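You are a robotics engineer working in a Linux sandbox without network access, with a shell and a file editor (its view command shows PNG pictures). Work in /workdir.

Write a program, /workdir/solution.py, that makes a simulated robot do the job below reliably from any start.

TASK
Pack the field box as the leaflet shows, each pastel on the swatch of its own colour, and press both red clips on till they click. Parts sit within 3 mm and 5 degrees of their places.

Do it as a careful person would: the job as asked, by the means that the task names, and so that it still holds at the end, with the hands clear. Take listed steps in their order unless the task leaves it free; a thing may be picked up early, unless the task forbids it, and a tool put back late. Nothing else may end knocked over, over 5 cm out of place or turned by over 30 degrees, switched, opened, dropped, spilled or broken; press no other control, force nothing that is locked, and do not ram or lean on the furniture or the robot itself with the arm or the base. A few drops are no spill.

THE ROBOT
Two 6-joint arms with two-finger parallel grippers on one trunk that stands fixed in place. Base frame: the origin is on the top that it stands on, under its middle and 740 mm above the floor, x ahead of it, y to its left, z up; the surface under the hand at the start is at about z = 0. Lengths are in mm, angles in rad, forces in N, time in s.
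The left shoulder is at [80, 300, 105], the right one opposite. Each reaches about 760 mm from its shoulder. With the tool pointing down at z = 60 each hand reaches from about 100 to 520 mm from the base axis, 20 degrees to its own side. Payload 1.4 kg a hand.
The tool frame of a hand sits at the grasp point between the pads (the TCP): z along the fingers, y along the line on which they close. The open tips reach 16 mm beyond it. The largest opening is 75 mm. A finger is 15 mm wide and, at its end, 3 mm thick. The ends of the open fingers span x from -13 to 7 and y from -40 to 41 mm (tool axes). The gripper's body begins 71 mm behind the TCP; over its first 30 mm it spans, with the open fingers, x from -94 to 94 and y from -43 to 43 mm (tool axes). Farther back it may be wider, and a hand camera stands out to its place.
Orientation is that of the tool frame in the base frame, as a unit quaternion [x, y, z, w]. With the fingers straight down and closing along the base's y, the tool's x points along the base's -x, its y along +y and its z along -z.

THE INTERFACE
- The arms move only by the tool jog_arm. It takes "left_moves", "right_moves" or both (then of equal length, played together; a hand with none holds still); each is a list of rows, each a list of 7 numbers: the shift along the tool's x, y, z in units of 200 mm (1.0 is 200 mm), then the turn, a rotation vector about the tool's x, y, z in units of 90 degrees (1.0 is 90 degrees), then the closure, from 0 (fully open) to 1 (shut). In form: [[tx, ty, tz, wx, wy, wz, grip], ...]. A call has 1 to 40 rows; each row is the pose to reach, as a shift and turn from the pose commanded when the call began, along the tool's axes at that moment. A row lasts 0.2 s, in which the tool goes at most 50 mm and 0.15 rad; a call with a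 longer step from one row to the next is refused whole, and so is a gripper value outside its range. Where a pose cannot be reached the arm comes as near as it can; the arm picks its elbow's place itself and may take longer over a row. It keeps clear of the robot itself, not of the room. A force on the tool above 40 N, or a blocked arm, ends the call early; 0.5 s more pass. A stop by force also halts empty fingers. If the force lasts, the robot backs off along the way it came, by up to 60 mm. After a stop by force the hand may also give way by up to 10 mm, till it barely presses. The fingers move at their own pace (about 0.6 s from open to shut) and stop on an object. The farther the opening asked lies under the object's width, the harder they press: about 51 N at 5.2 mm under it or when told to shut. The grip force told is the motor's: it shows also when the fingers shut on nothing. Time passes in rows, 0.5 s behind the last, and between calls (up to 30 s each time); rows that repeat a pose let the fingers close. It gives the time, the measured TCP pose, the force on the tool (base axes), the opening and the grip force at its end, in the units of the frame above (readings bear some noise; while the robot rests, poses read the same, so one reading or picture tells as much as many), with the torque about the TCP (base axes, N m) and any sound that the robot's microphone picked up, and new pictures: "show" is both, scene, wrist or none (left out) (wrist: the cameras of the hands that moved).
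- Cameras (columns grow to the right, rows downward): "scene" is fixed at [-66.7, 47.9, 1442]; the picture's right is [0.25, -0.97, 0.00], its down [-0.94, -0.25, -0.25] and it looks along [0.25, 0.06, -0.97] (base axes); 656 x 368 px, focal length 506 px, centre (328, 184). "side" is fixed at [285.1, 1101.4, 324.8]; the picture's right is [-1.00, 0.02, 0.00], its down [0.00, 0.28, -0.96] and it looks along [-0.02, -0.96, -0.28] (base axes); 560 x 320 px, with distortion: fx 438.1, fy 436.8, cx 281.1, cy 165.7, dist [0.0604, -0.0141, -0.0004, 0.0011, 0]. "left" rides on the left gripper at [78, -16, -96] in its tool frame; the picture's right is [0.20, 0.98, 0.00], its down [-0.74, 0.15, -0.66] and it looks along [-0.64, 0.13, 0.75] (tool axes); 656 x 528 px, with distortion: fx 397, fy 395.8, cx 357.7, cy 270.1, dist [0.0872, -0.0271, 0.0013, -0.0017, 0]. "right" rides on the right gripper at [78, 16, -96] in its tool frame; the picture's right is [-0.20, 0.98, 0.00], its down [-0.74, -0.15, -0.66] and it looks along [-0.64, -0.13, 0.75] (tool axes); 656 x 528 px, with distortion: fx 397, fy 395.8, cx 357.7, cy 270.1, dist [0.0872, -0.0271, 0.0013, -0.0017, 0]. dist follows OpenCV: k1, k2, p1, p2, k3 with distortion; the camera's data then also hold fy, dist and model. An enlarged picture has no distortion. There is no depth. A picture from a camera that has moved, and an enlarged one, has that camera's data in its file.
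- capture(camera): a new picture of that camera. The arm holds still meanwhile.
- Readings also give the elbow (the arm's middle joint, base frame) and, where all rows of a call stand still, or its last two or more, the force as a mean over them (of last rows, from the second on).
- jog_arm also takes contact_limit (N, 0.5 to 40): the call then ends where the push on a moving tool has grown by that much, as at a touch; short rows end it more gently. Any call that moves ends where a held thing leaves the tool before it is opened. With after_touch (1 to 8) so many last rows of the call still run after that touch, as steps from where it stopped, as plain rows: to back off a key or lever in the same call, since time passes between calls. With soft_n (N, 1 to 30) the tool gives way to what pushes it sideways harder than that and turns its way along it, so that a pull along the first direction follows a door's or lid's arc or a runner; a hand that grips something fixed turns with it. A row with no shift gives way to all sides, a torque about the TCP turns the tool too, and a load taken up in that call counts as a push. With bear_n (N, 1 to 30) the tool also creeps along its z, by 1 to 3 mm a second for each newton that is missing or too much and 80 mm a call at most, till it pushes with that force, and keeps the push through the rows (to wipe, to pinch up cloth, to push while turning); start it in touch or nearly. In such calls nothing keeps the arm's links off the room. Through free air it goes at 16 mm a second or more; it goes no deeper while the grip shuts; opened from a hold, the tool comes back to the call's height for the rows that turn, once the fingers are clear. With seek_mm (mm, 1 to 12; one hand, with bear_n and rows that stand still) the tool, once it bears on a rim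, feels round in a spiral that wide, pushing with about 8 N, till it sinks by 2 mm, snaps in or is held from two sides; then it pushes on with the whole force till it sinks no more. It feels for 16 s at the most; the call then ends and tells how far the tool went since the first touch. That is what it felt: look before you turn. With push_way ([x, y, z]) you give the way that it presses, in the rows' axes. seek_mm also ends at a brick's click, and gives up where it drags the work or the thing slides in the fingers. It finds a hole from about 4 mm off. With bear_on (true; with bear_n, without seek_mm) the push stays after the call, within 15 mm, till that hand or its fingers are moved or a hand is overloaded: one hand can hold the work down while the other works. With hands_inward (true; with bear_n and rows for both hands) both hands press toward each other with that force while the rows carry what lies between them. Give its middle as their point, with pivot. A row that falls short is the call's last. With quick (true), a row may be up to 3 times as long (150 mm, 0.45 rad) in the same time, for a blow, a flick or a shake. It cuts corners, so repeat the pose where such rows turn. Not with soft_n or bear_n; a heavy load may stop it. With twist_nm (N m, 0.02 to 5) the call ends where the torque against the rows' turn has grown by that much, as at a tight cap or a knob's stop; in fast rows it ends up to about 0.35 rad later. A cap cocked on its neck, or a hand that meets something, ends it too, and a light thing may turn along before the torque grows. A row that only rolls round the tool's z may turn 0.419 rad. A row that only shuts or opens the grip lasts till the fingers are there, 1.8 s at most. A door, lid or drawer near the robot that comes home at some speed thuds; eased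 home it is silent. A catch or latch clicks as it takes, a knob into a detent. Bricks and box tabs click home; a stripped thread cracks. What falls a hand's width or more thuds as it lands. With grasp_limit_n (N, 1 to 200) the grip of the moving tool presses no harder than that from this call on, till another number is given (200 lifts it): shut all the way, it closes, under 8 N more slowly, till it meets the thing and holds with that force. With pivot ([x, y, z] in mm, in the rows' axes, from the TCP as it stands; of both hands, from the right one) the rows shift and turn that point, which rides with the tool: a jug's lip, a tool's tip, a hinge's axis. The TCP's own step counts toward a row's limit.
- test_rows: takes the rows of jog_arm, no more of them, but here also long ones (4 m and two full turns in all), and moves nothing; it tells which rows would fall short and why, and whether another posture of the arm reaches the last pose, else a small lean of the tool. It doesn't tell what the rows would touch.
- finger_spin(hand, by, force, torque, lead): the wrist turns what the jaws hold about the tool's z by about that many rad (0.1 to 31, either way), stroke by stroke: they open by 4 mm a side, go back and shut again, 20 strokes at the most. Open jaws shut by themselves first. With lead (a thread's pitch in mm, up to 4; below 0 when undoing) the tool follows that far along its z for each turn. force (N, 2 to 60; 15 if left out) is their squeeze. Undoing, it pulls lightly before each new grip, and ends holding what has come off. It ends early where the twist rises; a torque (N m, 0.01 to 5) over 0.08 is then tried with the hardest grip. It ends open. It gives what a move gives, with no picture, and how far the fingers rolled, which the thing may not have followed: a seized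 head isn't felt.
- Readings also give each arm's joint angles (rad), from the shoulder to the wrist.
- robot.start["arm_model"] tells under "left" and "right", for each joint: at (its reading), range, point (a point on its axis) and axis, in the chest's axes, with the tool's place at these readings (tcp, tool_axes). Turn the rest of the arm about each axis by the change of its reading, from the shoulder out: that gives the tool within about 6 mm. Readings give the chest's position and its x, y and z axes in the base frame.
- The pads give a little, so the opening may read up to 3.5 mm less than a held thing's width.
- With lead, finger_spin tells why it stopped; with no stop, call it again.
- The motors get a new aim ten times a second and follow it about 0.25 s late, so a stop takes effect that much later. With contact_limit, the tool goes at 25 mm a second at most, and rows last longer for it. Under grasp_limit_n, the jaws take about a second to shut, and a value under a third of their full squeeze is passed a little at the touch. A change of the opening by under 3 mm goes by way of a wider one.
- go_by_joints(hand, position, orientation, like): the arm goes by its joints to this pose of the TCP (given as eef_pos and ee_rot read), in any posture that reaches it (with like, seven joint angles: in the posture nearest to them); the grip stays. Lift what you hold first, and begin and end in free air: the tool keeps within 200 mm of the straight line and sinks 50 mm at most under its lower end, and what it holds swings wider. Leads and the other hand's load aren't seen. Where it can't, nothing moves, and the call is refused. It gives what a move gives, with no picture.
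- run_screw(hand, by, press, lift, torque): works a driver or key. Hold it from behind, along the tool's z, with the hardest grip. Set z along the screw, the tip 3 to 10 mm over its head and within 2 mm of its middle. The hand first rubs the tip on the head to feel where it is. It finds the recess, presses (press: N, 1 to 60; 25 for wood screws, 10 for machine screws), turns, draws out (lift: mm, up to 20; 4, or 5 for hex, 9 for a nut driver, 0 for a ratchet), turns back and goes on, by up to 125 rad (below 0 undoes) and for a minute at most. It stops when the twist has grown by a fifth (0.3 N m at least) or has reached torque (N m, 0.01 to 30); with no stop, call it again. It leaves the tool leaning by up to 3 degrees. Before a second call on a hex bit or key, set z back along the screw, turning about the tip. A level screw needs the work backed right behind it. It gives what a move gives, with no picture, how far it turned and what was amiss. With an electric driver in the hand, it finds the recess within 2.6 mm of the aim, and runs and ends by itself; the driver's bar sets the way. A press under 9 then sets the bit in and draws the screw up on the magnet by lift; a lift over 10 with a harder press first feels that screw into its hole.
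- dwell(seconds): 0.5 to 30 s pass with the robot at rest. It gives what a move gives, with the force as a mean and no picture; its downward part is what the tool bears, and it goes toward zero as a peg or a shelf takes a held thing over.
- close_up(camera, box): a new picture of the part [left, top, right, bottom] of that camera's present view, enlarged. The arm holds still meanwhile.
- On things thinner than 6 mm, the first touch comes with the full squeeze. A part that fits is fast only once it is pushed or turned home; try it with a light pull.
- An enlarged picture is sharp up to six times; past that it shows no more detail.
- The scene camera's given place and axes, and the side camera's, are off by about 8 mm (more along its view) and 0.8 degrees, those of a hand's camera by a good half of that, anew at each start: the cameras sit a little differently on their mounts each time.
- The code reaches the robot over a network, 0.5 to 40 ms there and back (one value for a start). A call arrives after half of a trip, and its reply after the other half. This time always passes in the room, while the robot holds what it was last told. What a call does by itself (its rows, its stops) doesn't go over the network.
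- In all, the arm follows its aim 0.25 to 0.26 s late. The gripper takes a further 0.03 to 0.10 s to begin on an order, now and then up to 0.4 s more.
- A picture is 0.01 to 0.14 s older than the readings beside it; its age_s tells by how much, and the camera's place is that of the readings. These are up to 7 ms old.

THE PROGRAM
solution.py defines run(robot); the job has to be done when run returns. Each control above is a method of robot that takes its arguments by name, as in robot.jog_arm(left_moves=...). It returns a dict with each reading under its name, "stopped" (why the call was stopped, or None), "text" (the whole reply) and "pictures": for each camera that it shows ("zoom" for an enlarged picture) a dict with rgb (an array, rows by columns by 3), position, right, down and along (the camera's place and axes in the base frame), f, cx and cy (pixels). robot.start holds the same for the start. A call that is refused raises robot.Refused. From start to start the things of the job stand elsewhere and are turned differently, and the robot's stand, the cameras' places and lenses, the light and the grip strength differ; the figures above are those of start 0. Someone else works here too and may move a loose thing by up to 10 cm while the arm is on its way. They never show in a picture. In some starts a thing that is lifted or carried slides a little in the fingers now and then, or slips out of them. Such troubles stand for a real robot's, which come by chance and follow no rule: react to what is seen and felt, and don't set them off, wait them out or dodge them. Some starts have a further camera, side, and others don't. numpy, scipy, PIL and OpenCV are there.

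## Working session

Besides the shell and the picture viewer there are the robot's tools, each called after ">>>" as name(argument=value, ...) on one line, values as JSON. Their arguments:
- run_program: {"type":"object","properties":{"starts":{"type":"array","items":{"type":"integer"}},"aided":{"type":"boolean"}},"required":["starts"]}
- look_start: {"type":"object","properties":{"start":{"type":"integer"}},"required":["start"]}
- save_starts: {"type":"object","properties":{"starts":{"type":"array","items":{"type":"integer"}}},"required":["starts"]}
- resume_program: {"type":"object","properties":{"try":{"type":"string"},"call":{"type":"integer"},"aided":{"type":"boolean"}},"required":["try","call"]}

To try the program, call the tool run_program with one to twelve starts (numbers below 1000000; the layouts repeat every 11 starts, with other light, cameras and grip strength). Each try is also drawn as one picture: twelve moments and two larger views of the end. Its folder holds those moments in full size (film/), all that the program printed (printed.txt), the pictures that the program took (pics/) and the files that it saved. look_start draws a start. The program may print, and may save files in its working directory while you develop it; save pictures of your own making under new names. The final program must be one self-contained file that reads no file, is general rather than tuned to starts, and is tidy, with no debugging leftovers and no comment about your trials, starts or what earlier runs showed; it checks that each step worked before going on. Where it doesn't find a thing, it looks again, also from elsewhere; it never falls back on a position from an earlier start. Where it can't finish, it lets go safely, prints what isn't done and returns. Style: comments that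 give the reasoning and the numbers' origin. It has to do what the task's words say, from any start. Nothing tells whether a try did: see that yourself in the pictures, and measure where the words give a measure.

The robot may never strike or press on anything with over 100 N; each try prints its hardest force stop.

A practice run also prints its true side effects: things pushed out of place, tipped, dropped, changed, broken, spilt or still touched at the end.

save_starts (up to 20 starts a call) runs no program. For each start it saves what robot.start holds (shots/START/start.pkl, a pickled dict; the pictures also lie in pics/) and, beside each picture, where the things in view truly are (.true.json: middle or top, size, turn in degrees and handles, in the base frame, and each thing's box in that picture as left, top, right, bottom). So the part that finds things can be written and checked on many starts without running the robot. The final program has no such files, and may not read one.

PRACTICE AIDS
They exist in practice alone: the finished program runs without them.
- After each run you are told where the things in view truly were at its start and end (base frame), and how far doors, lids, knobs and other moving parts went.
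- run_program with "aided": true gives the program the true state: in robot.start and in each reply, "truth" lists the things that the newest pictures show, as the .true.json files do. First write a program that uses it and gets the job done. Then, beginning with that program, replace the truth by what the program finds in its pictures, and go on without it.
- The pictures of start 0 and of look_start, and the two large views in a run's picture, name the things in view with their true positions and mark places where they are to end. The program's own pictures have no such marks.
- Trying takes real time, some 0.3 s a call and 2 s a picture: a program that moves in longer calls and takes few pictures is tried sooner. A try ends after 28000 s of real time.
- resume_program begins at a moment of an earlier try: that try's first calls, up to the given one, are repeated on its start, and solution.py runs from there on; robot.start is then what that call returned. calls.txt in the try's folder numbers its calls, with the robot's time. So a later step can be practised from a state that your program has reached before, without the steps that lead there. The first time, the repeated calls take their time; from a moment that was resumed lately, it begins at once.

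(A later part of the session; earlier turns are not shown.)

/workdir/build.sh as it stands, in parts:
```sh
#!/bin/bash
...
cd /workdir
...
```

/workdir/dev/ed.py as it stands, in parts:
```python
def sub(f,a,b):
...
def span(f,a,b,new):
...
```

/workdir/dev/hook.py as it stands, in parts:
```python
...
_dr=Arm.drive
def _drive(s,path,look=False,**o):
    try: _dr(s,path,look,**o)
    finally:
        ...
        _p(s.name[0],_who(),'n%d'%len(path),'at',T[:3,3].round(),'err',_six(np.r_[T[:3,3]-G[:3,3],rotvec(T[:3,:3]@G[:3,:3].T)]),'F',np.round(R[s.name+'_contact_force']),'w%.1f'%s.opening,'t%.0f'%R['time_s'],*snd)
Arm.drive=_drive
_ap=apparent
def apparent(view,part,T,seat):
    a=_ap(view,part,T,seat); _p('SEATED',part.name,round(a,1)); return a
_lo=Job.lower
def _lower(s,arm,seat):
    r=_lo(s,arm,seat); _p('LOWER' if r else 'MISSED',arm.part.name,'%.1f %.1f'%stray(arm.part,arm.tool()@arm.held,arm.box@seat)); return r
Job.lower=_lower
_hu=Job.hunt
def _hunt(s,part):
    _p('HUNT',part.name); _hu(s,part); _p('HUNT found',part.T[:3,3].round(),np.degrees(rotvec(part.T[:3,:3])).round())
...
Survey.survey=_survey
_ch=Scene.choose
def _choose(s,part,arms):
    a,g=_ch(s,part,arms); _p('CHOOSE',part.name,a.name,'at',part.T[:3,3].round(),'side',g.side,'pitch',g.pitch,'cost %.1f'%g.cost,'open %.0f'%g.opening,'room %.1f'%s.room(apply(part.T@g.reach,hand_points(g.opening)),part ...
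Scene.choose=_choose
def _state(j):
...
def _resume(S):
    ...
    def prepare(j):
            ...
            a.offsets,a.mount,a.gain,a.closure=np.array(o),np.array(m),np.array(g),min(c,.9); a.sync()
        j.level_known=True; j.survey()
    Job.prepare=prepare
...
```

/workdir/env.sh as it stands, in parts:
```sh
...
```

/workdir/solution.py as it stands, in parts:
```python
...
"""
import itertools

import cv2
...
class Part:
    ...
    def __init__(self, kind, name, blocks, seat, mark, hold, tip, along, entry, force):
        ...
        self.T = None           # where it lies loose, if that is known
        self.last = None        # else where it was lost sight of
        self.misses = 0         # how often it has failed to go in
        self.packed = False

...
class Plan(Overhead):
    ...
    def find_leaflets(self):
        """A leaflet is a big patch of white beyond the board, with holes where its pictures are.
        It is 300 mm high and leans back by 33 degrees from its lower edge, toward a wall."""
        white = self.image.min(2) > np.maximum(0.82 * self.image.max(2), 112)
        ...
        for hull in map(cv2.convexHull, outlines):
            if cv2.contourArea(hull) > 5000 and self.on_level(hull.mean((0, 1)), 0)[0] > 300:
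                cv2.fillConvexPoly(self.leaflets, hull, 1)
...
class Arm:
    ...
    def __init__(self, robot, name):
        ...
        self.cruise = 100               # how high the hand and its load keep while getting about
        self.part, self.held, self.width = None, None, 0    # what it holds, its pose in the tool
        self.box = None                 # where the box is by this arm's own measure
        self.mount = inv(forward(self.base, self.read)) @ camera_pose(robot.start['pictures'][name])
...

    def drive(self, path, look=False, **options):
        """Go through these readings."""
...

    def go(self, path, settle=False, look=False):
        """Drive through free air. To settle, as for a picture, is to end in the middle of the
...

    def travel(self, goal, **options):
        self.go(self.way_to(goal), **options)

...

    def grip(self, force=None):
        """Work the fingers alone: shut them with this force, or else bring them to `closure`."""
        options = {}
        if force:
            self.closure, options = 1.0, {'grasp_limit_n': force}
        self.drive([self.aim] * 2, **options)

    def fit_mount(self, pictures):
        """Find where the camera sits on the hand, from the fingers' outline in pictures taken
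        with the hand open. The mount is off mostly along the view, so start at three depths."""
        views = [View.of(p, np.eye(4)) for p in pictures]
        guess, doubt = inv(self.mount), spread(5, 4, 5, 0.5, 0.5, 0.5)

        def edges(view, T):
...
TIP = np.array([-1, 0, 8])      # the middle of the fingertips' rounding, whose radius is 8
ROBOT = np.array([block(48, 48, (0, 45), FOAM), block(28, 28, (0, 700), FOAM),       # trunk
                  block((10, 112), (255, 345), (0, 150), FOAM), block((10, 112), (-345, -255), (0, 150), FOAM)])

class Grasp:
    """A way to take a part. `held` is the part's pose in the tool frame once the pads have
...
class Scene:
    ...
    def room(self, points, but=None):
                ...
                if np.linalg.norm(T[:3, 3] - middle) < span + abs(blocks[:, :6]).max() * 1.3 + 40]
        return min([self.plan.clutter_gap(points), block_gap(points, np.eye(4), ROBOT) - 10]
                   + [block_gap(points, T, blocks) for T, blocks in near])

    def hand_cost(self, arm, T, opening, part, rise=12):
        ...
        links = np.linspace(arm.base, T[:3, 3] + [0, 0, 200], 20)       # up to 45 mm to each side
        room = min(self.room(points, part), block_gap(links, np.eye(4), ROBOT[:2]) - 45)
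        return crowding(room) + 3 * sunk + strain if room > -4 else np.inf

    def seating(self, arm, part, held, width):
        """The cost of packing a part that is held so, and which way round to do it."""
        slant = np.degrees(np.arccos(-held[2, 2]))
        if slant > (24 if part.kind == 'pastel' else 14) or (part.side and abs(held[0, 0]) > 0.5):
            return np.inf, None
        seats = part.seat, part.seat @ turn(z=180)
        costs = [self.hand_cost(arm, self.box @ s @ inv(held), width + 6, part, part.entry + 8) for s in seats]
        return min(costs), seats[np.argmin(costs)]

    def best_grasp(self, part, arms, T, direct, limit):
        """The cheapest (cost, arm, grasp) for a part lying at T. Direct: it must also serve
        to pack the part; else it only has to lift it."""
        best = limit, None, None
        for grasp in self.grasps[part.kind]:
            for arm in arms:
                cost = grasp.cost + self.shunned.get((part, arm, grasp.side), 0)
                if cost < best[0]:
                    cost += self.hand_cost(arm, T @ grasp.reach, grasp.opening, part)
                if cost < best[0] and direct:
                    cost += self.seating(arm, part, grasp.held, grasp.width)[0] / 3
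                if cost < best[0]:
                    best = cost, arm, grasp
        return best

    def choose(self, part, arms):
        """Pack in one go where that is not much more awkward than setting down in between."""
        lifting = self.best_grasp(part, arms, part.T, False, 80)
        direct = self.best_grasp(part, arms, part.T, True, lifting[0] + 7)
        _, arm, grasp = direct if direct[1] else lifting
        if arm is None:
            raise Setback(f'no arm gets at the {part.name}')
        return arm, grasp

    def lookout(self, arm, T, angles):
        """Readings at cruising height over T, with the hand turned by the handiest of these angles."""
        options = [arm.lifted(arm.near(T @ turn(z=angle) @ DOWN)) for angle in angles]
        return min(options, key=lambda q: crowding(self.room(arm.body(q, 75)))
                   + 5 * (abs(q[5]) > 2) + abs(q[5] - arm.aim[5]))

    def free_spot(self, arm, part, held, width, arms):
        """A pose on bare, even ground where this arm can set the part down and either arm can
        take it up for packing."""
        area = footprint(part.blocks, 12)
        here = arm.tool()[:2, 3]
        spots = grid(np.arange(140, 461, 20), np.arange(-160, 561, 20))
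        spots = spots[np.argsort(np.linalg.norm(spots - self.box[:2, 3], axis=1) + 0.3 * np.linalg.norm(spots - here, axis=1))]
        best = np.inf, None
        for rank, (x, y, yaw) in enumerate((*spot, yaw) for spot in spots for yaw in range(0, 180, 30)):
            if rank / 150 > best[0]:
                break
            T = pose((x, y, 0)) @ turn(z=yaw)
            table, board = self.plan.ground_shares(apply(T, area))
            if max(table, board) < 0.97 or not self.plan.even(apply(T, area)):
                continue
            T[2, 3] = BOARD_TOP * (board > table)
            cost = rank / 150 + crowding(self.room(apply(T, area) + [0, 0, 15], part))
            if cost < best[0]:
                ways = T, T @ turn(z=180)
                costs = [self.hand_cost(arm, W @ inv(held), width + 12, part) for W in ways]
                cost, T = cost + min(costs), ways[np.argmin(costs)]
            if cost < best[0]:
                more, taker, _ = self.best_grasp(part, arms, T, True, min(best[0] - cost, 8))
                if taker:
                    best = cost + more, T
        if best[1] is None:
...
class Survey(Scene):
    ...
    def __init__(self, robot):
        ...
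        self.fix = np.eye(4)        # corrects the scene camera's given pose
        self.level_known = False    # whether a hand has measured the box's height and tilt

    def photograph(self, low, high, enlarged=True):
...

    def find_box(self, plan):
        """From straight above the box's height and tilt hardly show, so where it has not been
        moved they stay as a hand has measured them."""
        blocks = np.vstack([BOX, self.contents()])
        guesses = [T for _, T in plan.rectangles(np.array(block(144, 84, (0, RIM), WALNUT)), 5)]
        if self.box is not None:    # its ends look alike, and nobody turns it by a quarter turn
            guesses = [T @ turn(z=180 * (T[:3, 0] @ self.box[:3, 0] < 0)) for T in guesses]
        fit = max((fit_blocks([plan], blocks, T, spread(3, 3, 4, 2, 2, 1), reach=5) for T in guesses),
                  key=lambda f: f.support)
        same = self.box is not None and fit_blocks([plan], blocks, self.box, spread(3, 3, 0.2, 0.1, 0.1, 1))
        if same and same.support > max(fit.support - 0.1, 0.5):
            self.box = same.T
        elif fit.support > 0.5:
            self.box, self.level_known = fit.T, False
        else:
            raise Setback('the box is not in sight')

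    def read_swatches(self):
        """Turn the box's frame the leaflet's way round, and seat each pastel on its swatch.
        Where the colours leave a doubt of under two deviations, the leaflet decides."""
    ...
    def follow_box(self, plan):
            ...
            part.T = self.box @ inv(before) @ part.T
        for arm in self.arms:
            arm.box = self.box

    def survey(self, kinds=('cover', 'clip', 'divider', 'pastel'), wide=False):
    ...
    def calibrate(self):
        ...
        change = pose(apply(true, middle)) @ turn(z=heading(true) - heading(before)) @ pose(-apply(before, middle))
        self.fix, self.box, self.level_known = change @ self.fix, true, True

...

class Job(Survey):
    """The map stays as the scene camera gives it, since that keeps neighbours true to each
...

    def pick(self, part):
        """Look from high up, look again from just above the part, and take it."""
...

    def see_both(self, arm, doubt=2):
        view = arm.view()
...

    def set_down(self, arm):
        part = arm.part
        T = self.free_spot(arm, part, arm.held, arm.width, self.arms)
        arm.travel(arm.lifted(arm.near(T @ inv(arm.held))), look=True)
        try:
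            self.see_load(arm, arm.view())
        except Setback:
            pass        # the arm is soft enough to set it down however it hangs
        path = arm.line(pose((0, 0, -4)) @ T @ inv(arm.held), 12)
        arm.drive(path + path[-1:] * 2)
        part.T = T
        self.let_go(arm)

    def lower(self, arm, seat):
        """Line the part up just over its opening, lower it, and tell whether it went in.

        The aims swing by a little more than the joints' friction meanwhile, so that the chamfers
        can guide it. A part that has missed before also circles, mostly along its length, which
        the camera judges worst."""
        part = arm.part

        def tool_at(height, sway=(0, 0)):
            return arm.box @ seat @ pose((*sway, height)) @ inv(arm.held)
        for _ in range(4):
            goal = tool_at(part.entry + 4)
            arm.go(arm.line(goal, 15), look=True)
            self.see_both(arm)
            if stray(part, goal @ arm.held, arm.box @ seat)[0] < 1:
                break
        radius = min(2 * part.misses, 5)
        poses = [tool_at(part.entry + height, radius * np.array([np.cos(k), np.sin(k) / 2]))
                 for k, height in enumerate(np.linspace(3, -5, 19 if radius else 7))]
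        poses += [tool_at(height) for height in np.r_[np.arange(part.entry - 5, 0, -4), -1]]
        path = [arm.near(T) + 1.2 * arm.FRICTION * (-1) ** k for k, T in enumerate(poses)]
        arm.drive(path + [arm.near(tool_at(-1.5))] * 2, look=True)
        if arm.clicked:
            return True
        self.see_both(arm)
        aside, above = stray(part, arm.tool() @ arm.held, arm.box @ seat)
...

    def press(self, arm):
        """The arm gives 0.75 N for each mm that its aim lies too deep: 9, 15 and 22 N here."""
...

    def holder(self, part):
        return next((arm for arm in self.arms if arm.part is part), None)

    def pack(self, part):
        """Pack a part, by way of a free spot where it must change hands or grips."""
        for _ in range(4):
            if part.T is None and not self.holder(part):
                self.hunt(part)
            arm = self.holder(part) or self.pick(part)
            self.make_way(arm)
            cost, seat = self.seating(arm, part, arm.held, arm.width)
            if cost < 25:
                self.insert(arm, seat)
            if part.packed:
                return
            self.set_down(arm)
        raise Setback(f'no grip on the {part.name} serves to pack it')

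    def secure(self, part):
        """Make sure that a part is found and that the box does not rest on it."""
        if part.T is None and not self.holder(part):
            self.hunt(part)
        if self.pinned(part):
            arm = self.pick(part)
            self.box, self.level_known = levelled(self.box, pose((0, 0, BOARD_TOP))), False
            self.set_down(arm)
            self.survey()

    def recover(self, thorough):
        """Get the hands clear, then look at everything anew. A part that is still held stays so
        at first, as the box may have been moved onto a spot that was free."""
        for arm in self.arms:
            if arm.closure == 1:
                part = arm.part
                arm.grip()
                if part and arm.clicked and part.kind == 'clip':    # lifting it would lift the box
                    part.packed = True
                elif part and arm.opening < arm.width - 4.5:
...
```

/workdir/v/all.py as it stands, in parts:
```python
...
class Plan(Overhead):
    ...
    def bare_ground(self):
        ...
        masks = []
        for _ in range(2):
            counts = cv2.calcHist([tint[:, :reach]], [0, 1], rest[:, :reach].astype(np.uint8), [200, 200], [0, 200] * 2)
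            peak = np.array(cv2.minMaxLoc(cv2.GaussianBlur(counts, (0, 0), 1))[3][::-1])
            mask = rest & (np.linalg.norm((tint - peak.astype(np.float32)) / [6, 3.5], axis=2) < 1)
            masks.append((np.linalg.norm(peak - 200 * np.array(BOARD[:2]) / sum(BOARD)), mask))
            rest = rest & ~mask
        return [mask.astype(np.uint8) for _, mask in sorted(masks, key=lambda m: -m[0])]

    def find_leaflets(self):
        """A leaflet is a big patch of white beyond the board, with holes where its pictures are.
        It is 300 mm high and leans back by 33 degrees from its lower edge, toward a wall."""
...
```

```bash
cd /workdir; . ./env.sh; cat > /tmp/e1.py <<'E'
from ed import *
sub('a','import itertools\n','import heapq\nimport itertools\n')
sub('d','''        """A leaflet is a big patch of white beyond the board, with holes where its pictures are.
        It is 300 mm high and leans back by 33 degrees from its lower edge, toward a wall."""''',
'''        """A leaflet is a big patch of white beyond the board (x = 520) and the parked arms, with
        holes where its pictures are. It is 300 mm high and leans back by 33 degrees from its
        lower edge, toward a wall."""''')
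sub('d',"self.on_level(hull.mean((0, 1)), 0)[0] > 300","self.on_level(hull.mean((0, 1)), 0)[0] > 520")

sub('e','''        self.part, self.held, self.width = None, None, 0    # what it holds, its pose in the tool
''','''        self.part, self.width = None, 0         # what it holds, and how wide that is
        self.taken, self.held = None, None      # its pose in the tool when taken, and at present
''')
span('e','    def drive(self, path','    def go(self, path','''    def send(self, aims, **options):
        self.take(self.robot.jog_arm(**self.rows(aims), **options))
        stopped = self.reply['stopped'] or ('out of reach' in self.reply['text'] and 'out of reach')
        if stopped:
            self.sync()
            raise Setback(f'the {self.name} arm was stopped: {stopped}')
        self.sent = aims[-1]

    def drive(self, path, look=False):
        """Go through these readings."""
        aims = [self.sent]
        for q in path:
            aims += self.short_steps(aims[-1], (q + self.sag).clip(LOWEST - 0.01, HIGHEST + 0.01))
        for k in range(1, len(aims), 26):       # a call's turn stays under half a turn
            self.send(aims[k:k + 26], show='wrist' if look and k + 26 >= len(aims) else 'none')
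        self.aim = path[-1]

''')
sub('e','''    def travel(self, goal, **options):
''','''    def reaches(self, T):
        """Ask the robot whether it gets to T, and 3 mm beside it, without meeting itself."""
        path = self.way_to(self.lifted(self.near(T)))
        path = path[::-(len(path) // 30 + 1)][::-1]         # 40 rows at the most
        path += [self.near(pose(3 * shift) @ T) for shift in np.vstack([np.eye(3), -np.eye(3)])]
        rows = self.rows([(q + self.sag).clip(LOWEST, HIGHEST) for q in path])
        return 'fall short' not in self.robot.test_rows(**rows)['text']

    def travel(self, goal, **options):
''')
span('e','    def grip(self','    def fit_mount','''    def grip(self, force=None):
        """Work the fingers alone: shut them with this force, or else bring them to `closure`.
        Only a row that leaves the tool where it is waits for them."""
        options = {}
        if force:
            self.closure, options = 1.0, {'grasp_limit_n': force}
        for count in range(4):
            before = self.opening
            self.send([self.sent], **options)
            if count and abs(self.opening - before) < 1:
                break

''')

span('f','ROBOT = np.array','class Grasp','''# What the robot keeps its hands away from, as test_rows tells: the trunk's foot and column,
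# and each shoulder with its plate.
ROBOT = np.array([block(77, 77, (0, 39), FOAM), block(31, 31, (0, 700), FOAM)]
                 + [block((60 - x, 60 + x), (s * (300 - y), s * (300 + y)), (0, z), FOAM)
                    for x, y, z in ((72, 56, 160), (44, 135, 62)) for s in (-1, 1)])
REGRIP = 7                      # the cost of setting a part down and taking it anew


''')
sub('f','''        return min([self.plan.clutter_gap(points), block_gap(points, np.eye(4), ROBOT) - 10]
                   + [block_gap(points, T, blocks) for T, blocks in near])''',
'''        robot = block_gap(points, np.eye(4), ROBOT)     # surely clear at 20 mm, never at -4
        return min([self.plan.clutter_gap(points), max(robot - 12, robot / 2 - 2)]
                   + [block_gap(points, T, blocks) for T, blocks in near])''')
sub('f','''block_gap(links, np.eye(4), ROBOT[:2]) - 45)''','''block_gap(links, np.eye(4), ROBOT[1:2]) - 42)''')
span('f','    def seating(self','    def lookout','''    def seating(self, arm, part, held, width):
        """The cost of packing a part that is held so, and which way round to do it. Held at
        more of a slant, or the other way across, the camera judges it too poorly."""
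        if -held[2, 2] < np.cos(np.radians(16)) or (abs(held[0, 0]) > 0.5) == bool(part.side):
            return np.inf, None
        seats = part.seat, part.seat @ turn(z=180)
        costs = [self.hand_cost(arm, self.box @ s @ inv(held), width + 6, part, part.entry + 8) for s in seats]
        return min(costs), seats[np.argmin(costs)]

    def options(self, part, arms):
        """Each arm and grasp that can lift a part, cheapest first, worked out as they are asked for."""
        queue, order, onward = [], itertools.count(), {}
        for grasp in self.grasps[part.kind]:
            while queue and queue[0][0] <= grasp.cost:
                yield heapq.heappop(queue)[2:]
            for arm in arms:
                cost = grasp.cost + self.hand_cost(arm, part.T @ grasp.reach, grasp.opening, part)
                if cost < 80:
                    key = arm, grasp.held.tobytes()
                    if key not in onward:
                        onward[key] = min(self.seating(arm, part, grasp.held, grasp.width)[0] / 3, REGRIP)
                    cost += onward[key] + self.shunned.get((part, arm, grasp.side), 0)
                    heapq.heappush(queue, (cost, next(order), arm, grasp))
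        yield from (option[2:] for option in sorted(queue))

''')
span('f','    def free_spot(self',None,'''    def free_spot(self, arm, arms):
        """A pose on bare, even ground where this arm can set its part down and either arm can
        take it up for packing; failing that, where the part came from."""
        part, area = arm.part, footprint(arm.part.blocks, 12)
        takers = [(g.cost + self.seating(a, part, g.held, g.width)[0] / 3, a, g)
                  for g in self.grasps[part.kind][:30] for a in arms]
        takers = sorted(takers, key=lambda t: t[0])[:6]
        spots = grid(np.arange(140, 461, 20), np.arange(-160, 561, 20))
        detour = np.linalg.norm(spots - self.box[:2, 3], axis=1) + 0.3 * np.linalg.norm(spots - arm.tool()[:2, 3], axis=1)
        best = 30, part.origin
        for rank, (x, y, yaw) in enumerate((*spot, yaw) for spot in spots[np.argsort(detour)] for yaw in range(0, 180, 30)):
            if rank / 150 > best[0]:
                break
            T = pose((x, y, 0)) @ turn(z=yaw)
            table, board = self.plan.ground_shares(apply(T, area))
            if max(table, board) < 0.97 or not self.plan.even(apply(T, area)):
                continue
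            T[2, 3] = BOARD_TOP * (board > table)
            cost = rank / 150 + crowding(self.room(apply(T, area) + [0, 0, 15], part))
            if cost < best[0]:
                ways = T, T @ turn(z=180)
                costs = [self.hand_cost(arm, W @ inv(arm.held), arm.width + 12, part) for W in ways]
                cost, T = cost + min(costs), ways[np.argmin(costs)]
            if cost < best[0]:
                cost += min([2 * REGRIP] + [more - takers[0][0] + self.hand_cost(taker, T @ g.reach, g.opening, part)
                                            for more, taker, g in takers if more < np.inf])
                best = min(best, (cost, T), key=lambda b: b[0])
        return best[1]


''')
sub('b','''        self.last = None        # else where it was lost sight of
''','''        self.last = None        # else where it was lost sight of
        self.origin = None      # where it lay when it was last taken up
''')

sub('g','''        self.level_known = False    # whether a hand has measured the box's height and tilt
''','')
span('g','    def find_box(self','    def read_swatches','''    def find_box(self, plan):
        """From straight above the box's height and tilt hardly show, so they stay as a hand has
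        measured them unless others fit clearly better."""
        blocks = np.vstack([BOX, self.contents()])
        guesses = [T for _, T in plan.rectangles(np.array(block(144, 84, (0, RIM), WALNUT)), 5)]
        if self.box is not None:    # its ends look alike, and nobody turns it by a quarter turn
            guesses = [T @ turn(z=180 * (T[:3, 0] @ self.box[:3, 0] < 0)) for T in guesses]
        fit = max((fit_blocks([plan], blocks, T, spread(3, 3, 4, 2, 2, 1), reach=5) for T in guesses),
                  key=lambda f: f.support)
        for T in [] if self.box is None else [self.box, levelled(fit.T, self.box)]:
            level = fit_blocks([plan], blocks, T, spread(3, 3, 0.2, 0.1, 0.1, 1))
            if level.support > max(fit.support - 0.1, 0.5):
                fit = level
                break
        if fit.support < 0.5:
            raise Setback('the box is not in sight')
        self.box = fit.T

''')
sub('g',"self.fix, self.box, self.level_known = change @ self.fix, true, True","self.fix, self.box = change @ self.fix, true")

sub('h','''class Job(Survey):''','''def way_in(part, end):
    """A part's poses on its way into the box, in its seat's frame.

    Most parts go straight down their chamfers. A pastel's pocket has none and is only 2.4 mm
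    longer than the pastel, which is the way that the camera judges worst. So one end goes in
    first, 4 mm short of its wall, slides up to that, and then the other end comes down.
    """
    if part.kind != 'pastel':
        heights = np.r_[part.entry + np.linspace(3, -5, 7), np.arange(part.entry - 5, 0, -4), -1]
        return [pose((0, 0, height)) for height in heights]
    steps = ([(-2, 11, 5)] + [(-4, height, 10) for height in (11, 9, 7.5, 6, 4.5, 2, 0)]
             + [(shift, 0, 10) for shift in (-1, 2, 4)] + [(4, 0, angle) for angle in (8, 6, 4, 2)]
             + [(shift, -1, 0) for shift in (4, 2, 0)])
    tip = np.array([end * part.hold[3], 0, 0])
    return [pose(tip + [end * shift, 0, height]) @ turn(y=end * angle) @ pose(-tip) for shift, height, angle in steps]


class Job(Survey):''')
span('h','    def pick(self, part)','    def see_both','''    def choose(self, part, arms):
        """The cheapest way to take a part that the robot agrees to."""
        for arm, grasp in itertools.islice(self.options(part, arms), 150):
            self.make_way(arm)
            arm.open_to(grasp.opening)
            if arm.reaches(part.T @ grasp.reach):
                return arm, grasp
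        raise Setback(f'no arm gets at the {part.name}')

    def close_in(self, arm, part, grasp):
        """Look from high up, look again from just above the part, and bring the fingers round it."""
        arm.travel(arm.lifted(arm.near(part.T @ grasp.reach)), look=True)
        T = self.sight(arm, part, part.T, 5)
        if T is None:       # it lies behind a wall, so look along that
            arm.travel(self.lookout(arm, part.T, [grasp.side + 90, grasp.side - 90]), look=True)
            T = self.sight(arm, part, part.T, 5)
            T = part.T if T is None else T
        if stray(part, T, part.T)[0] > 15:      # more than the arm's error
            part.T = T
            raise Setback(f'the {part.name} has been moved')
        rise = pose((0, 0, part.hold[5] - part.tip + 7))
        for _ in range(3):
            arm.travel(arm.near(rise @ T @ grasp.reach), look=True)
            before, T = T, self.sight(arm, part, T, 2.5)
            T = before if T is None else T
            if np.linalg.norm(gap(before, T)[:3]) < 5:
                break
        above = arm.near(rise @ T @ grasp.reach)
        arm.go([above] + arm.line(T @ grasp.reach, 10, above), settle=True)
        return T

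    def pick(self, part):
        """Take a part and tell which arm has it. A kind of grasp that fails is used less readily."""
        arm, grasp = self.choose(part, self.arms)
        key = part, arm, grasp.side
        self.shunned[key] = self.shunned.get(key, 0) + 3
        T = self.close_in(arm, part, grasp)
        arm.grip(part.force)
        arm.clicked = False
        if not -3 < arm.opening - grasp.width < 2:
            raise Setback(f'the fingers missed the {part.name}')
        self.shunned[key] -= 3
        pull = 0
        if self.pinned(part):       # lifting would overturn the box, so draw it out lengthwise
            pull = 35 * np.sign(part.T[:3, 0] @ (part.T[:3, 3] - apply(self.box, self.over_box(part)).mean(0)))
        # The pads square the part up in three ways; in the others it keeps the hand's miss.
        arm.taken = arm.held = nudge(gap(arm.tool(), T @ grasp.reach) * [1, 0, 1, 0, 1, 0]) @ grasp.held
        arm.part, arm.width, part.origin, part.T = part, grasp.width, part.T @ pose((pull, 0, 0)), None
        if pull:
            arm.go(arm.line(T @ pose((pull, 0, 0)) @ grasp.reach, 2.5))
        return arm

    def see_load(self, arm, view):
        """Find how the part sits in the fingers. Along the pads it is off by up to 2 mm and
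        2 degrees from how it was taken. That it has slid farther is believed only if the picture
        shows it clearly, which a dark pastel between dark fingers seldom does."""
        blocks, tool = arm.part.blocks, arm.tool()
        across = abs(arm.held[1, :2]) > 0.7

        def fit_within(slack):
            doubt = spread(*np.where(across, 0.5, slack), slack, *np.where(across, slack, 1), 1)
            return fit_blocks([view], blocks, tool @ arm.taken, doubt, normal=across.argmax())
        fit = fit_within(2)
        if fit.support < 0.75:
            slid = fit_within(5)
            if slid.support > min(max(fit.support + 0.1, 0.8), fit.support + 0.35):
                fit, arm.taken = slid, inv(tool) @ slid.T
        if fit.support < 0.2 or arm.opening < arm.width - 4.5:
            raise Setback(f'the {arm.part.name} is not in the fingers as it should be')
        if fit.support > 0.5:
            arm.held = inv(tool) @ fit.T
        view.hide(tool @ arm.held, corners(blocks))

    def see_box(self, arm, view, doubt):
        """Packed dividers and covers have little play, so they serve as marks too. The box's
        height and tilt are measured only where much of it is in view, and else kept."""
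        marks, others = np.vstack([BOX, self.contents(KINDS[::2])]), self.contents(KINDS[1::2])
        guess = levelled(arm.box, self.box)
        fit = fit_blocks([view], marks, guess, spread(doubt, doubt, 2, 0.2, 0.2, doubt / 3), others)
        if fit.count > 350 and fit.support < (0.85 if doubt > 2 else 0.7):
            free = [fit_blocks([view], marks, guess @ pose((0, 0, rise)), spread(doubt + 1, doubt + 1, 4, 2, 2, 1.5), others)
                    for rise in (-4, 0, 4)]
            fit = max(fit, *free, key=lambda f: f.support - 0.04 * (f in free))
        closed = any(p.packed for p in self.parts if p.kind == 'cover')     # no colours to go by then
        if fit.support < 0.5 or (not closed and pocket_off(view, fit.T, self.box_in_colour())):
            raise Setback('the box is not where it was')
        arm.box = fit.T
        if fit.count > 500 and fit.support > 0.72:
            self.box = self.box @ nudge(gap(self.box, levelled(self.box, fit.T)) / 2)

''')
span('h','    def set_down(self','    def press(self','''    def set_down(self, arm):
        part = arm.part
        self.make_way(arm)
        T = self.free_spot(arm, self.arms)
        arm.travel(arm.lifted(arm.near(T @ inv(arm.held))), look=True)
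        try:
            self.see_load(arm, arm.view())
        except Setback:
            pass        # the arm is soft enough to set it down however it hangs
        path = arm.line(pose((0, 0, -4)) @ T @ inv(arm.held), 12)
        arm.drive(path + path[-1:] * 2)
        part.T = T
        self.let_go(arm)

    def lower(self, arm, seat):
        """Line the part up just over its opening, lower it, and tell whether it went in.

        The aims swing by a little more than the joints' friction meanwhile, so that the box can
        guide it. After a miss they lie 1.5 mm farther from the camera, then as much nearer."""
        part = arm.part
        for _ in range(4):
            goal = arm.box @ seat @ pose((0, 0, part.entry + 4)) @ inv(arm.held)
            arm.go(arm.line(goal, 15), look=True)
            self.see_both(arm)
            if stray(part, goal @ arm.held, arm.box @ seat)[0] < 1:
                break
        hand = inv(arm.held) @ pose(((0, -1.5, 1.5)[part.misses % 3], 0, 0))
        ways = [[arm.box @ seat @ T @ hand for T in way_in(part, end)] for end in (1, -1)]
        way = min(ways, key=lambda way: self.hand_cost(arm, way[len(way) // 2], arm.width, part))
        path = [arm.near(T) + 1.2 * arm.FRICTION * (-1) ** k for k, T in enumerate(way)]
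        arm.drive(path + [arm.near(arm.box @ seat @ pose((0, 0, -1.5)) @ inv(arm.held))] * 2, look=True)
        if arm.clicked:
            return True
        self.see_both(arm)
        aside, above = stray(part, arm.tool() @ arm.held, arm.box @ seat)
        return aside < 8 and above < part.entry - 2.5

''')
span('h','    def holder(self','    def recover','''    def holder(self, part):
        return next((arm for arm in self.arms if arm.part is part), None)

    def empty_hands(self, but=None):
        for arm in self.arms:
            if arm.part not in (None, but):
                self.set_down(arm)

    def locate(self, part):
        self.empty_hands(but=part)
        if part.T is None and not self.holder(part):
            self.hunt(part)

    def pack(self, part):
        """Pack a part, by way of a free spot where it must change hands or grips."""
        for _ in range(4):
            self.locate(part)
            arm = self.holder(part) or self.pick(part)
            self.make_way(arm)
            cost, seat = self.seating(arm, part, arm.held, arm.width)
            if cost < 3 * REGRIP:
                self.insert(arm, seat)
            if part.packed:
                return
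            self.set_down(arm)
        raise Setback(f'no grip on the {part.name} serves to pack it')

    def secure(self, part):
        """Make sure that a part is found and that the box does not rest on it."""
        self.locate(part)
        if self.pinned(part):
            self.pick(part)
            self.box = levelled(self.box, pose((0, 0, BOARD_TOP)))
            self.empty_hands()
            self.survey()

''')
sub('h','''        for arm in self.arms:
            self.insist(2, arm.rest)
''','''        self.insist(3, self.empty_hands)
        for arm in self.arms:
            self.insist(2, arm.rest)
''')
E
PYTHONPATH=dev python3 /tmp/e1.py && python3 - <<'E'
import sys; sys.path.insert(0,'dev')
from ed import *
H='/workdir/dev/hook.py'
sub(H,"def _drive(s,path,look=False,**o):\n    try: _dr(s,path,look,**o)","def _drive(s,path,look=False):\n    try: _dr(s,path,look)")
sub(H,"Arm.drive=_drive\n","""Arm.drive=_drive
_gr=Arm.grip
def _grip(s,force=None):
    _gr(s,force); _p(s.name[0],'grip',force,'at',s.tool()[:3,3].round(),'w%.1f'%s.opening,'f%.0f'%s.reply[s.name+'_gripper_force'])
Arm.grip=_grip
_re=Arm.reaches
def _reach(s,T):
    r=_re(s,T); r or _p('  REFUSED',s.name[0],T[:3,3].round(),str(_LOG[-1][4]['text'])[:110]); return r
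Arm.reaches=_reach
""")
sub(H,"_ch=Scene.choose","_ch=Job.choose"); sub(H,"Scene.choose=_choose","Job.choose=_choose"); sub(H,"j.level_known=True; j.survey()","j.survey()")
E
grep -n "level_known\|best_grasp" src/*; ./build.sh ""; python3 -m pyflakes solution.py 2>/dev/null | head; grep -n "choose\|best_grasp\|free_spot" dev/t36.py
```

```text
1886 solution.py
31:        c,a,gr=j.best_grasp(p,j.arms,p.T,False,80)
```

```bash
cd /workdir; . ./env.sh; cat > /tmp/e2.py <<'E'
from ed import *
span('h','    def choose(self','        rise = pose((0, 0, part.hold[5]','''    def choose(self, part):
        """The cheapest way to take a part that the robot agrees to."""
        for arm, grasp in itertools.islice(self.options(part, self.arms), 150):
            self.make_way(arm)
            arm.open_to(grasp.opening)
            if arm.reaches(part.T @ grasp.reach):
                return arm, grasp
        raise Setback(f'no arm gets at the {part.name}')

    def approach(self, arm, part, grasp):
        """Bring the hand high over a part, and tell where the part is by its picture."""
        arm.travel(arm.lifted(arm.near(part.T @ grasp.reach)), look=True)
        T = self.sight(arm, part, part.T, 5)
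        if T is None:       # it lies behind a wall, so look along that
            arm.travel(self.lookout(arm, part.T, [grasp.side + 90, grasp.side - 90]), look=True)
            T = self.sight(arm, part, part.T, 5)
        return part.T if T is None else T

    def close_in(self, arm, part, grasp, T):
        """Look again from just above the part, and bring the fingers round it."""
''')
span('h','''        arm, grasp = self.choose(part, self.arms)''','        arm.grip(part.force)','''        for _ in range(2):
            arm, grasp = self.choose(part)
            T = self.approach(arm, part, grasp)
            if stray(part, T, part.T)[0] < 15:      # more than the arm's error: it has been moved
                break
            part.T = T
        key = part, arm, grasp.side
        self.shunned[key] = self.shunned.get(key, 0) + 3
        T = self.close_in(arm, part, grasp, T)
''')
sub('h',"if fit.support < 0.2 or arm.opening < arm.width - 4.5:","if fit.support < 0.2:")
sub('e','''        self.sent = aims[-1]

''','''        self.sent = aims[-1]
        if self.part and not self.holding():
            raise Setback(f'the {self.part.name} has left the fingers')

    def holding(self):
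        """Whether the part is between the fingers; the pads give by up to 3.5 mm."""
        return self.opening > self.width - 4.5

''')
span('h','''        for arm in self.arms:
            if arm.closure == 1:''','''        for arm in self.arms:
            if arm.part:
                arm.rest()''','''        for arm in self.arms:
            if arm.closure == 1:
                part, arm.part = arm.part, None
                arm.grip()
                if part and arm.clicked and part.kind == 'clip':    # lifting it would lift the box
                    part.packed = True
                elif part and arm.holding():
                    arm.part = part
                    continue
                elif part:
                    part.last = arm.tool()[:2, 3]
                arm.width = arm.opening
                self.let_go(arm)
''')
H='/workdir/dev/hook.py'
sub(H,"def _choose(s,part,arms):\n    a,g=_ch(s,part,arms)","def _choose(s,part):\n    a,g=_ch(s,part)")
E
PYTHONPATH=dev python3 /tmp/e2.py; ./build.sh ""; cd dev; cat > t53.py <<'E'
from rs import *
import itertools
for run,n in (('016_start5',75),('016_start8',60),('016_start2',120),('016_start1',136)):
    j,by=rebuild(run,n); print(run)
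    for p in j.parts:
        if p.T is None: continue
        t=time.process_time(); o=next(j.options(p,j.arms),None); t=time.process_time()-t
        if o is None: print('  NONE',p.name,p.T[:3,3]); continue
        a,gr=o; sc=j.seating(a,p,gr.held,gr.width)[0]; s=''
        if sc>=21:
            a.part,a.held,a.width,p.origin=p,gr.held,gr.width,p.T; t2=time.process_time(); T=j.free_spot(a,j.arms); s='-> %s %.0f t%.1f'%(T[:3,3],heading(T),time.process_time()-t2); a.part=None
        hc=j.hand_cost(a,p.T@gr.reach,gr.opening,p)
        if gr.cost+hc>2 or sc>3: print('  %-14s'%p.name,p.T[:3,3].round(),a.name[0],gr.side,gr.pitch,'g%.1f h%.1f s%.1f t%.1f'%(gr.cost,hc,sc,t),s)
E
python3 t53.py
```

```text
1898 solution.py
016_start5
  pink pastel    [  94. -111.    0.] r 180 -10 g0.7 h0.8 sinf t2.0 -> [160. 120.   0.] -120 t0.7
  orange pastel  [460.  -2.   8.] l 0 -10 g3.7 h0.0 s0.0 t0.1 
  yellow pastel  [ 47. 121.   0.] l 0 0 g8.4 h3.1 s0.0 t2.5 
  purple pastel  [ 449. -173.    6.] r 180 0 g0.0 h0.0 sinf t0.6 -> [160. 120.   0.] -120 t0.6
  green pastel   [607. -48.   0.] r 180 -30 g11.7 h0.0 sinf t0.6 -> [160.  80.   0.] -90 t1.0
  black pastel   [113. 158.   0.] l 0 10 g2.5 h0.9 s1.0 t0.4 
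  brown pastel   [472. 153.   8.] l 90 -10 g5.7 h3.2 sinf t2.4 -> [260. -80.   8.] 120 t2.2
  white pastel   [530. -96.   4.] r 0 -20 g2.8 h0.0 sinf t0.5 -> [160. 120.   0.] 60 t0.5
  clip 2         [ 301. -169.    6.] r 90 0 g0.0 h0.0 sinf t0.1 -> [140.  20.   0.] 90 t0.9
016_start8
  pink pastel    [480. -81.   8.] r 0 -10 g0.7 h0.0 sinf t0.6 -> [160. 120.   0.] 90 t2.0
  orange pastel  [606. -91.   1.] r 180 -30 g11.7 h0.0 sinf t0.7 -> [160. 120.   0.] -90 t0.5
  yellow pastel  [ 427. -189.    5.] r 0 0 g0.0 h0.0 sinf t1.0 -> [160. 100.   0.] 90 t0.5
  NONE purple pastel [  43.25 -153.4     0.19]
  blue pastel    [464.   5.   8.] l 0 -10 g2.5 h0.0 s0.0 t0.0 
  black pastel   [74. 74.  0.] l 0 0 g3.4 h22.5 s0.6 t8.0 
  brown pastel   [133. 218.   0.] l 0 10 g13.4 h25.8 s0.0 t4.7 
  white pastel   [ 476. -139.    8.] r 0 0 g0.0 h0.0 sinf t0.5 -> [160. 100.   0.] 90 t1.8
  clip 1         [ 309. -172.    6.] r 90 0 g0.0 h0.0 sinf t0.1 -> [160.  80.   0.] 90 t0.4
016_start2
  red pastel     [547. -51.   3.] r 0 -20 g5.8 h0.0 sinf t0.6 -> [546.87 -50.62   2.94] -0 t1.4
  yellow pastel  [396. 110.   8.] l 90 0 g5.0 h0.6 sinf t3.2 -> [260. 360.   8.] 0 t0.9
  blue pastel    [497.  33.   6.] r 0 0 g3.0 h0.4 s0.0 t0.0 
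016_start1
  purple pastel  [182. 164.   2.] l 0 0 g3.3 h2.2 s0.0 t0.6 
  green pastel   [480. 110.   8.] l 0 0 g1.8 h1.8 s0.0 t0.6 
  brown pastel   [577. -73.   0.] r 0 -30 g9.2 h0.0 sinf t0.6 -> [160. 100.   0.] 120 t0.6
  clip 1         [ 364. -173.    8.] r 90 0 g0.0 h0.0 sinf t0.1 -> [ 364.22 -173.18    8.06] -4 t0.9
```

```bash
cd /workdir/dev; . ../env.sh; cat > t54.py <<'E'
from rs import *
j,by=rebuild('016_start2',120); p=by['red pastel']; a,gr=next(j.options(p,j.arms)); print(j.box[:3,3])
takers=sorted([(g.cost + j.seating(x, p, g.held, g.width)[0] / 3, x, g) for g in j.grasps['pastel'][:30] for x in j.arms],key=lambda t:t[0])[:6]
print([(round(c,1),x.name,g.side,g.pitch) for c,x,g in takers])
area=footprint(p.blocks,12); n=0
for x,y,yaw in grid(np.arange(140,461,40),np.arange(-160,0,40),[0,90]):
    T=pose((x,y,0))@turn(z=yaw); t,b=j.plan.ground_shares(apply(T,area))
    if max(t,b)>.97:
        print(x,y,yaw,j.plan.even(apply(T,area)),'%.0f'%j.room(apply(T,area)+[0,0,15],p),[round(j.hand_cost(a,W@inv(gr.held),29,p),1) for W in (T,T@turn(z=180))],[round(j.hand_cost(x_,T@g.reach,g.opening,p),1) for c,x_,g in takers])
cv2.imwrite('/workdir/v/r.png',np.rot90(j.plan.raw[...,::-1]//(1+(j.plan.grounds[0]|j.plan.grounds[1]==0)[...,None].astype(np.uint8))).copy())
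E
python3 t54.py; python3 - <<'E'
import pickle,numpy as np
T=pickle.load(open('/workdir/runs/018_start8/tests.pkl','rb')); np.set_printoptions(precision=2,suppress=True,linewidth=150); print([type(x) for x in T[0]],T[0][:-1])
E
tail -45 ../runs/018_start8/solution.py
```

```text
[232.47  98.     2.46]
[(np.float64(0.0), 'left', np.int64(0), np.int64(0)), (np.float64(0.0), 'left', np.int64(180), np.int64(0)), (np.float64(0.1), 'right', np.int64(180), np.int64(0)), (np.float64(0.1), 'right', np.int64(0), np.int64(0)), (np.float64(0.7), 'left', np.int64(0), np.int64(10)), (np.float64(0.7), 'right', np.int64(0), np.int64(10))]
260 -40 0 False 6 [0.0, inf] [np.float64(1.0), inf, inf, np.float64(1.0), np.float64(1.2), np.float64(1.2)]
380 -120 0 False 13 [0.0, inf] [inf, inf, inf, 0.0, inf, 0.0]
420 -160 90 False 3 [0.0, inf] [inf, inf, 0.0, 0.0, inf, 0.0]
420 -40 90 False -1 [np.float64(1.2), inf] [inf, inf, inf, np.float64(2.5), inf, inf]
[<class 'str'>, <class 'numpy.ndarray'>, <class 'list'>, <class 'str'>] ('left', array([ 0.85, -0.65,  2.57,  1.15, -0.16, -1.16]), [array([ 0.28,  0.25,  1.35,  1.45, -0.05, -0.39]), array([ 0.56,  0.25,  1.35,  1.45, -0.11, -0.78]), array([ 0.85,  0.25,  1.35,  1.45, -0.16, -1.16]), array([ 0.85, -0.05,  1.72,  1.39, -0.16, -1.16]), array([ 0.85, -0.36,  2.09,  1.33, -0.16, -1.16]), array([ 0.85, -0.66,  2.46,  1.27, -0.16, -1.16]), array([ 0.85, -0.65,  2.57,  1.15, -0.16, -1.16])])
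        ai(s,R,name); s.robot=robot
    Arm.__init__=init
    def prepare(j):
        j.fix,j.box,j.racks=np.array(S['fix']),np.array(S['box']),[np.array(T) for T in S.get('racks',[])]
        by={p.name:p for p in j.parts}; j.parts=[by[n] for n,_,_ in S['parts']]
        for p,(n,seat,packed) in zip(j.parts,S['parts']):
            p.packed=packed
            if p.kind=='pastel': p.seat=np.array(seat)
        for a,(o,m,g,aim,c) in zip(j.arms,S['arms']):
            a.offsets,a.mount,a.gain,a.closure=np.array(o),np.array(m),np.array(g),min(c,.9); a.sync()
        j.level_known=True; j.survey()
    Job.prepare=prepare
_run=run
def run(robot):
    try: _run(_Rec(robot))
    except BaseException: _p(_tb.format_exc()); print(_tb.format_exc()[-600:])
    finally:
        _pk.dump(_LOG,open('log.pkl','wb')); print('calls',_N[0],'real %.0f cpu %.0f'%(_tm.time()-_T0,_tm.process_time()))
def run(robot):
    import pickle
    rnd=np.random.default_rng(1); out=[]
    arms=[Arm(robot,'left'),Arm(robot,'right')]
    for a in arms: a.sync()
    for a in arms: a.rest()
    shown=0
    for a,o in (arms,arms[::-1]):
        home=a.lifted(np.array([0,0.25,1.35,1.45,0,0])); a.travel(home)
        n=0
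        while n<700:
            P=np.array([rnd.uniform(0,240),a.side*rnd.uniform(-160,420),rnd.uniform(14,30) if n%4 else rnd.uniform(30,110)])
            T=pose(P)@turn(z=rnd.uniform(0,360))@turn(x=rnd.choice([0,0,0,-18,18]))@DOWN@turn(y=rnd.choice([0,0,-10,10,-20,20,-30,30]))
            q=a.joints(T,0.04)
            if q is None: continue
            g=block_gap(a.body(q,35),np.eye(4),ROBOT)
            if g<0 or g>70: continue
            n+=1
            top=a.joints(pose((0,0,30))@T)
            top=q if top is None else top
            mid=np.r_[top[0],a.aim[1:4],top[4:]]; path=list(np.linspace(a.aim,mid,4)[1:])+list(np.linspace(mid,top,4)[1:])+[q]
            try: r=robot.test_rows(**a.rows(path)); t=r['text']
            except robot.Refused as e: t='REFUSED '+str(e); r={}
            if shown<1 and 'short' not in t: print(list(r),t[:420]); shown+=1
            out.append((a.name,q,path,t)); n%50 or pickle.dump(out,open('tests.pkl','wb'))
        a.rest()
    pickle.dump(out,open('tests.pkl','wb'))
```

View /workdir/v/r.png

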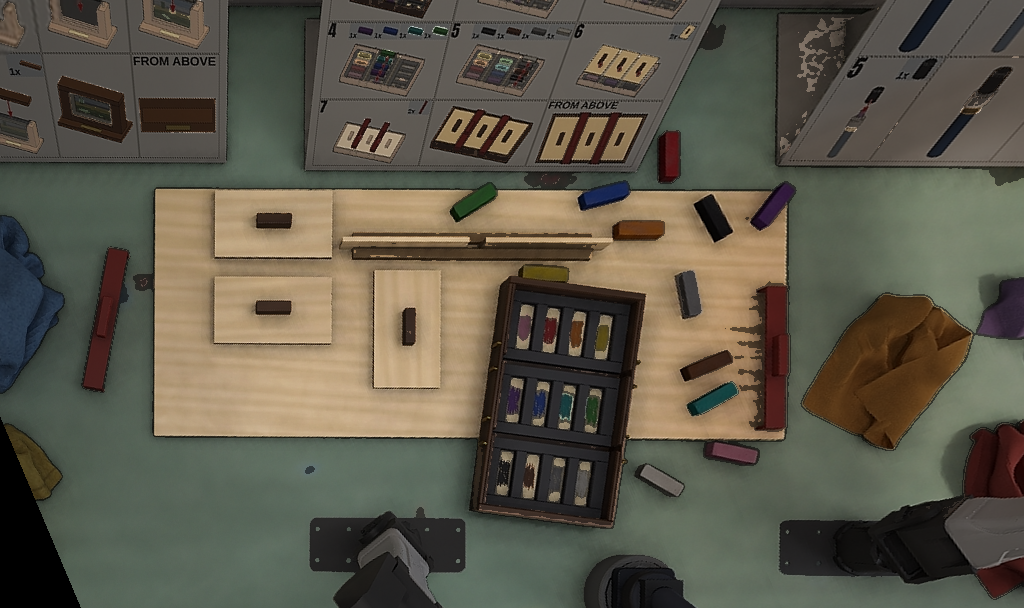

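```bash
cd /workdir/dev; . ../env.sh; cat > t55.py <<'E'
from rs import *
j,by=rebuild('016_start8',60); D=pickle.load(open('/workdir/runs/018_start8/tests.pkl','rb'))
A={a.name:Arm(j.robot,a.name) for a in j.arms}; R=[]
for n,q,path,t in D:
    a=A[n]; pts=a.body(q,35); gs=[block_gap(pts,np.eye(4),ROBOT[k:k+1]) for k in range(6)]
    ok='in reach' in t; last=ok or 'row 7 (' in t or '7 (row' in t
    R.append((min(gs),np.argmin(gs),ok,last,*(a.tool(q)[:3,3]*[1,a.side,1])))
R=np.array(R)
for k,nm in enumerate(['foot','column','shoulder','shoulder','plate','plate']):
    if k in(3,5): continue
    m=(R[:,1]==k)|((R[:,1]==k+1)&(k>1)); print(nm,[(lo,'%d/%d'%(R[m&(R[:,0]>=lo)&(R[:,0]<lo+6),2].sum(),(m&(R[:,0]>=lo)&(R[:,0]<lo+6)).sum())) for lo in range(-30,30,6)])
m=(np.hypot(R[:,4]-43,R[:,5]-153)<35)&(R[:,6]<45); print(R[m].round(0))
for nm in ('purple','brown','black'):
    p=by[nm+' pastel']; O=[]
    for gr in j.grasps['pastel']:
        for a in j.arms:
            q=a.joints(p.T@gr.reach,.06)
            if q is not None:
                pts=a.body(q,gr.opening); links=np.linspace(a.base,(p.T@gr.reach)[:3,3]+[0,0,200],20)
                if block_gap(links,np.eye(4),ROBOT[1:2])>38: O.append((block_gap(pts,np.eye(4),ROBOT),a.name,int(gr.side),int(gr.pitch),round(float(gr.cost),1),[round(block_gap(pts,np.eye(4),ROBOT[k:k+1])) for k in range(6)],q))
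    O.sort(key=lambda o:-o[0]); print(nm,p.T[:3,3],heading(p.T),len(O)); [print('  ',*o) for o in O[:4]]
E
python3 t55.py
```

```text
foot [(-30, '0/0'), (-24, '0/10'), (-18, '5/14'), (-12, '14/33'), (-6, '19/32'), (0, '38/43'), (6, '27/35'), (12, '34/35'), (18, '22/24'), (24, '25/28')]
column [(-30, '0/0'), (-24, '0/0'), (-18, '0/0'), (-12, '0/0'), (-6, '6/10'), (0, '16/22'), (6, '16/22'), (12, '17/19'), (18, '12/14'), (24, '10/10')]
shoulder [(-30, '0/0'), (-24, '0/4'), (-18, '12/40'), (-12, '37/84'), (-6, '40/61'), (0, '34/49'), (6, '42/45'), (12, '49/49'), (18, '39/41'), (24, '39/39')]
plate [(-30, '0/48'), (-24, '2/33'), (-18, '8/48'), (-12, '10/38'), (-6, '31/53'), (0, '33/44'), (6, '37/41'), (12, '31/32'), (18, '20/20'), (24, '26/27')]
[[-23.   5.   0.   1.  67. 159.  23.]
 [-10.   5.   0.   1.  31. 144.  23.]
 [ -7.   3.   1.   1.  72. 153.  21.]
 [-17.   5.   0.   1.  58. 159.  28.]
 [-25.   5.   0.   1.  37. 173.  29.]
 [-15.   5.   0.   1.  11. 159.  16.]
 [-29.   5.   0.   1.  45. 170.  15.]
 [ -9.   5.   0.   1.  21. 144.  26.]
 [-19.   5.   0.   1.  17. 165.  26.]
 [ -0.   5.   0.   1.  14. 142.  15.]
 [-18.   5.   0.   1.  47. 140.  19.]
 [-15.   5.   0.   1.  36. 153.  28.]
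 [-25.   5.   0.   1.  22. 179.  29.]
 [-17.   0.   0.   1.  12. 153.  16.]
 [-26.   5.   0.   1.  74. 166.  29.]
 [-27.   5.   0.   1.  50. 163.  27.]
 [-18.   5.   0.   1.  56. 143.  22.]
 [-15.   5.   0.   1.  25. 172.  19.]
 [-25.   5.   0.   1.  38. 144.  14.]
 [ -7.   5.   0.   1.  46. 124.  25.]
 [-16.   4.   0.   1.  36. 148.  20.]
 [ -6.   4.   0.   0.  25. 141.  27.]
 [-31.   4.   0.   1.  54. 178.  23.]
 [-22.   4.   0.   1.  30. 155.  21.]
 [ -5.   4.   0.   1.  36. 135.  30.]
 [ -8.   4.   0.   1.  10. 157.  28.]
 [-29.   4.   0.   1.  59. 174.  24.]
 [ -4.   4.   0.   1.  63. 133.  25.]
 [-28.   4.   0.   1.  42. 151.  19.]
 [-17.   4.   0.   1.  57. 153.  20.]
 [ -2.   4.   1.   1.  47. 133.  21.]
 [  9.   0.   0.   1.   9. 153.  20.]
 [-14.   4.   0.   1.  19. 140.  17.]
 [-26.   4.   0.   1.  25. 175.  21.]
 [-26.   4.   0.   1.  60. 161.  21.]
 [-28.   4.   0.   1.  54. 169.  29.]
 [-22.   4.   0.   1.  71. 162.  25.]
 [-31.   4.   0.   1.  54. 172.  19.]
 [-30.   4.   0.   1.  59. 166.  14.]
 [-17.   4.   0.   1.  73. 140.  22.]]
purple [  43.25 -153.4     0.19] -8.291392994899537 764
   -5.022752890508173 right 180 30 11.2 [14, 65, 51, 303, -5, 243] [ 2.29  0.13  2.32  1.13 -0.29  0.62]
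   -6.436222584972597 right 180 20 7.7 [21, 50, 49, 294, -6, 232] [ 2.21 -0.03  2.39  1.06 -0.21  0.73]
   -7.434088615024763 right 180 30 9.7 [14, 65, 51, 303, -7, 243] [ 2.29  0.13  2.32  1.13 -0.29  0.62]
   -8.058531003985266 right 180 30 9.6 [13, 60, 50, 300, -8, 238] [ 2.26  0.11  2.35  1.12 -0.3   0.64]
brown [133.44 217.6    0.03] -36.201824836762235 839
   9.519396999431937 right 180 -38 25.1 [86, 120, 369, 13, 297, 10] [1.25 0.69 1.37 0.78 0.62 1.61]
   7.27468168545112 right 0 30 12.2 [85, 132, 340, 7, 274, 10] [ 1.19  0.62  1.66  0.4   0.43 -1.84]
   7.27468168545102 left 0 30 12.2 [85, 132, 280, 7, 223, 10] [-0.95  0.26  2.23  1.2   0.15  0.44]
   6.818975318510866 right 180 -38 13.4 [109, 161, 358, 7, 297, 16] [1.23 0.8  1.15 0.93 0.63 1.18]
black [73.72 73.72  0.1 ] -9.72141375673537 1258
   3.3389665644568316 left 180 -38 22.1 [3, 31, 243, 100, 190, 34] [-1.13 -0.12  2.41  0.87 -0.7  -1.95]
   2.968686580725347 left 180 -38 25.1 [3, 25, 181, 131, 121, 57] [-1.25  0.23  2.05  1.19 -0.55 -1.74]
   2.9208507924409304 left 180 -38 22.1 [3, 25, 202, 123, 143, 50] [-1.22  0.1   2.17  1.08 -0.59 -1.81]
   2.6142372333152224 left 180 -38 19.1 [3, 28, 222, 113, 167, 43] [-1.18 -0.01  2.29  0.97 -0.64 -1.88]
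```

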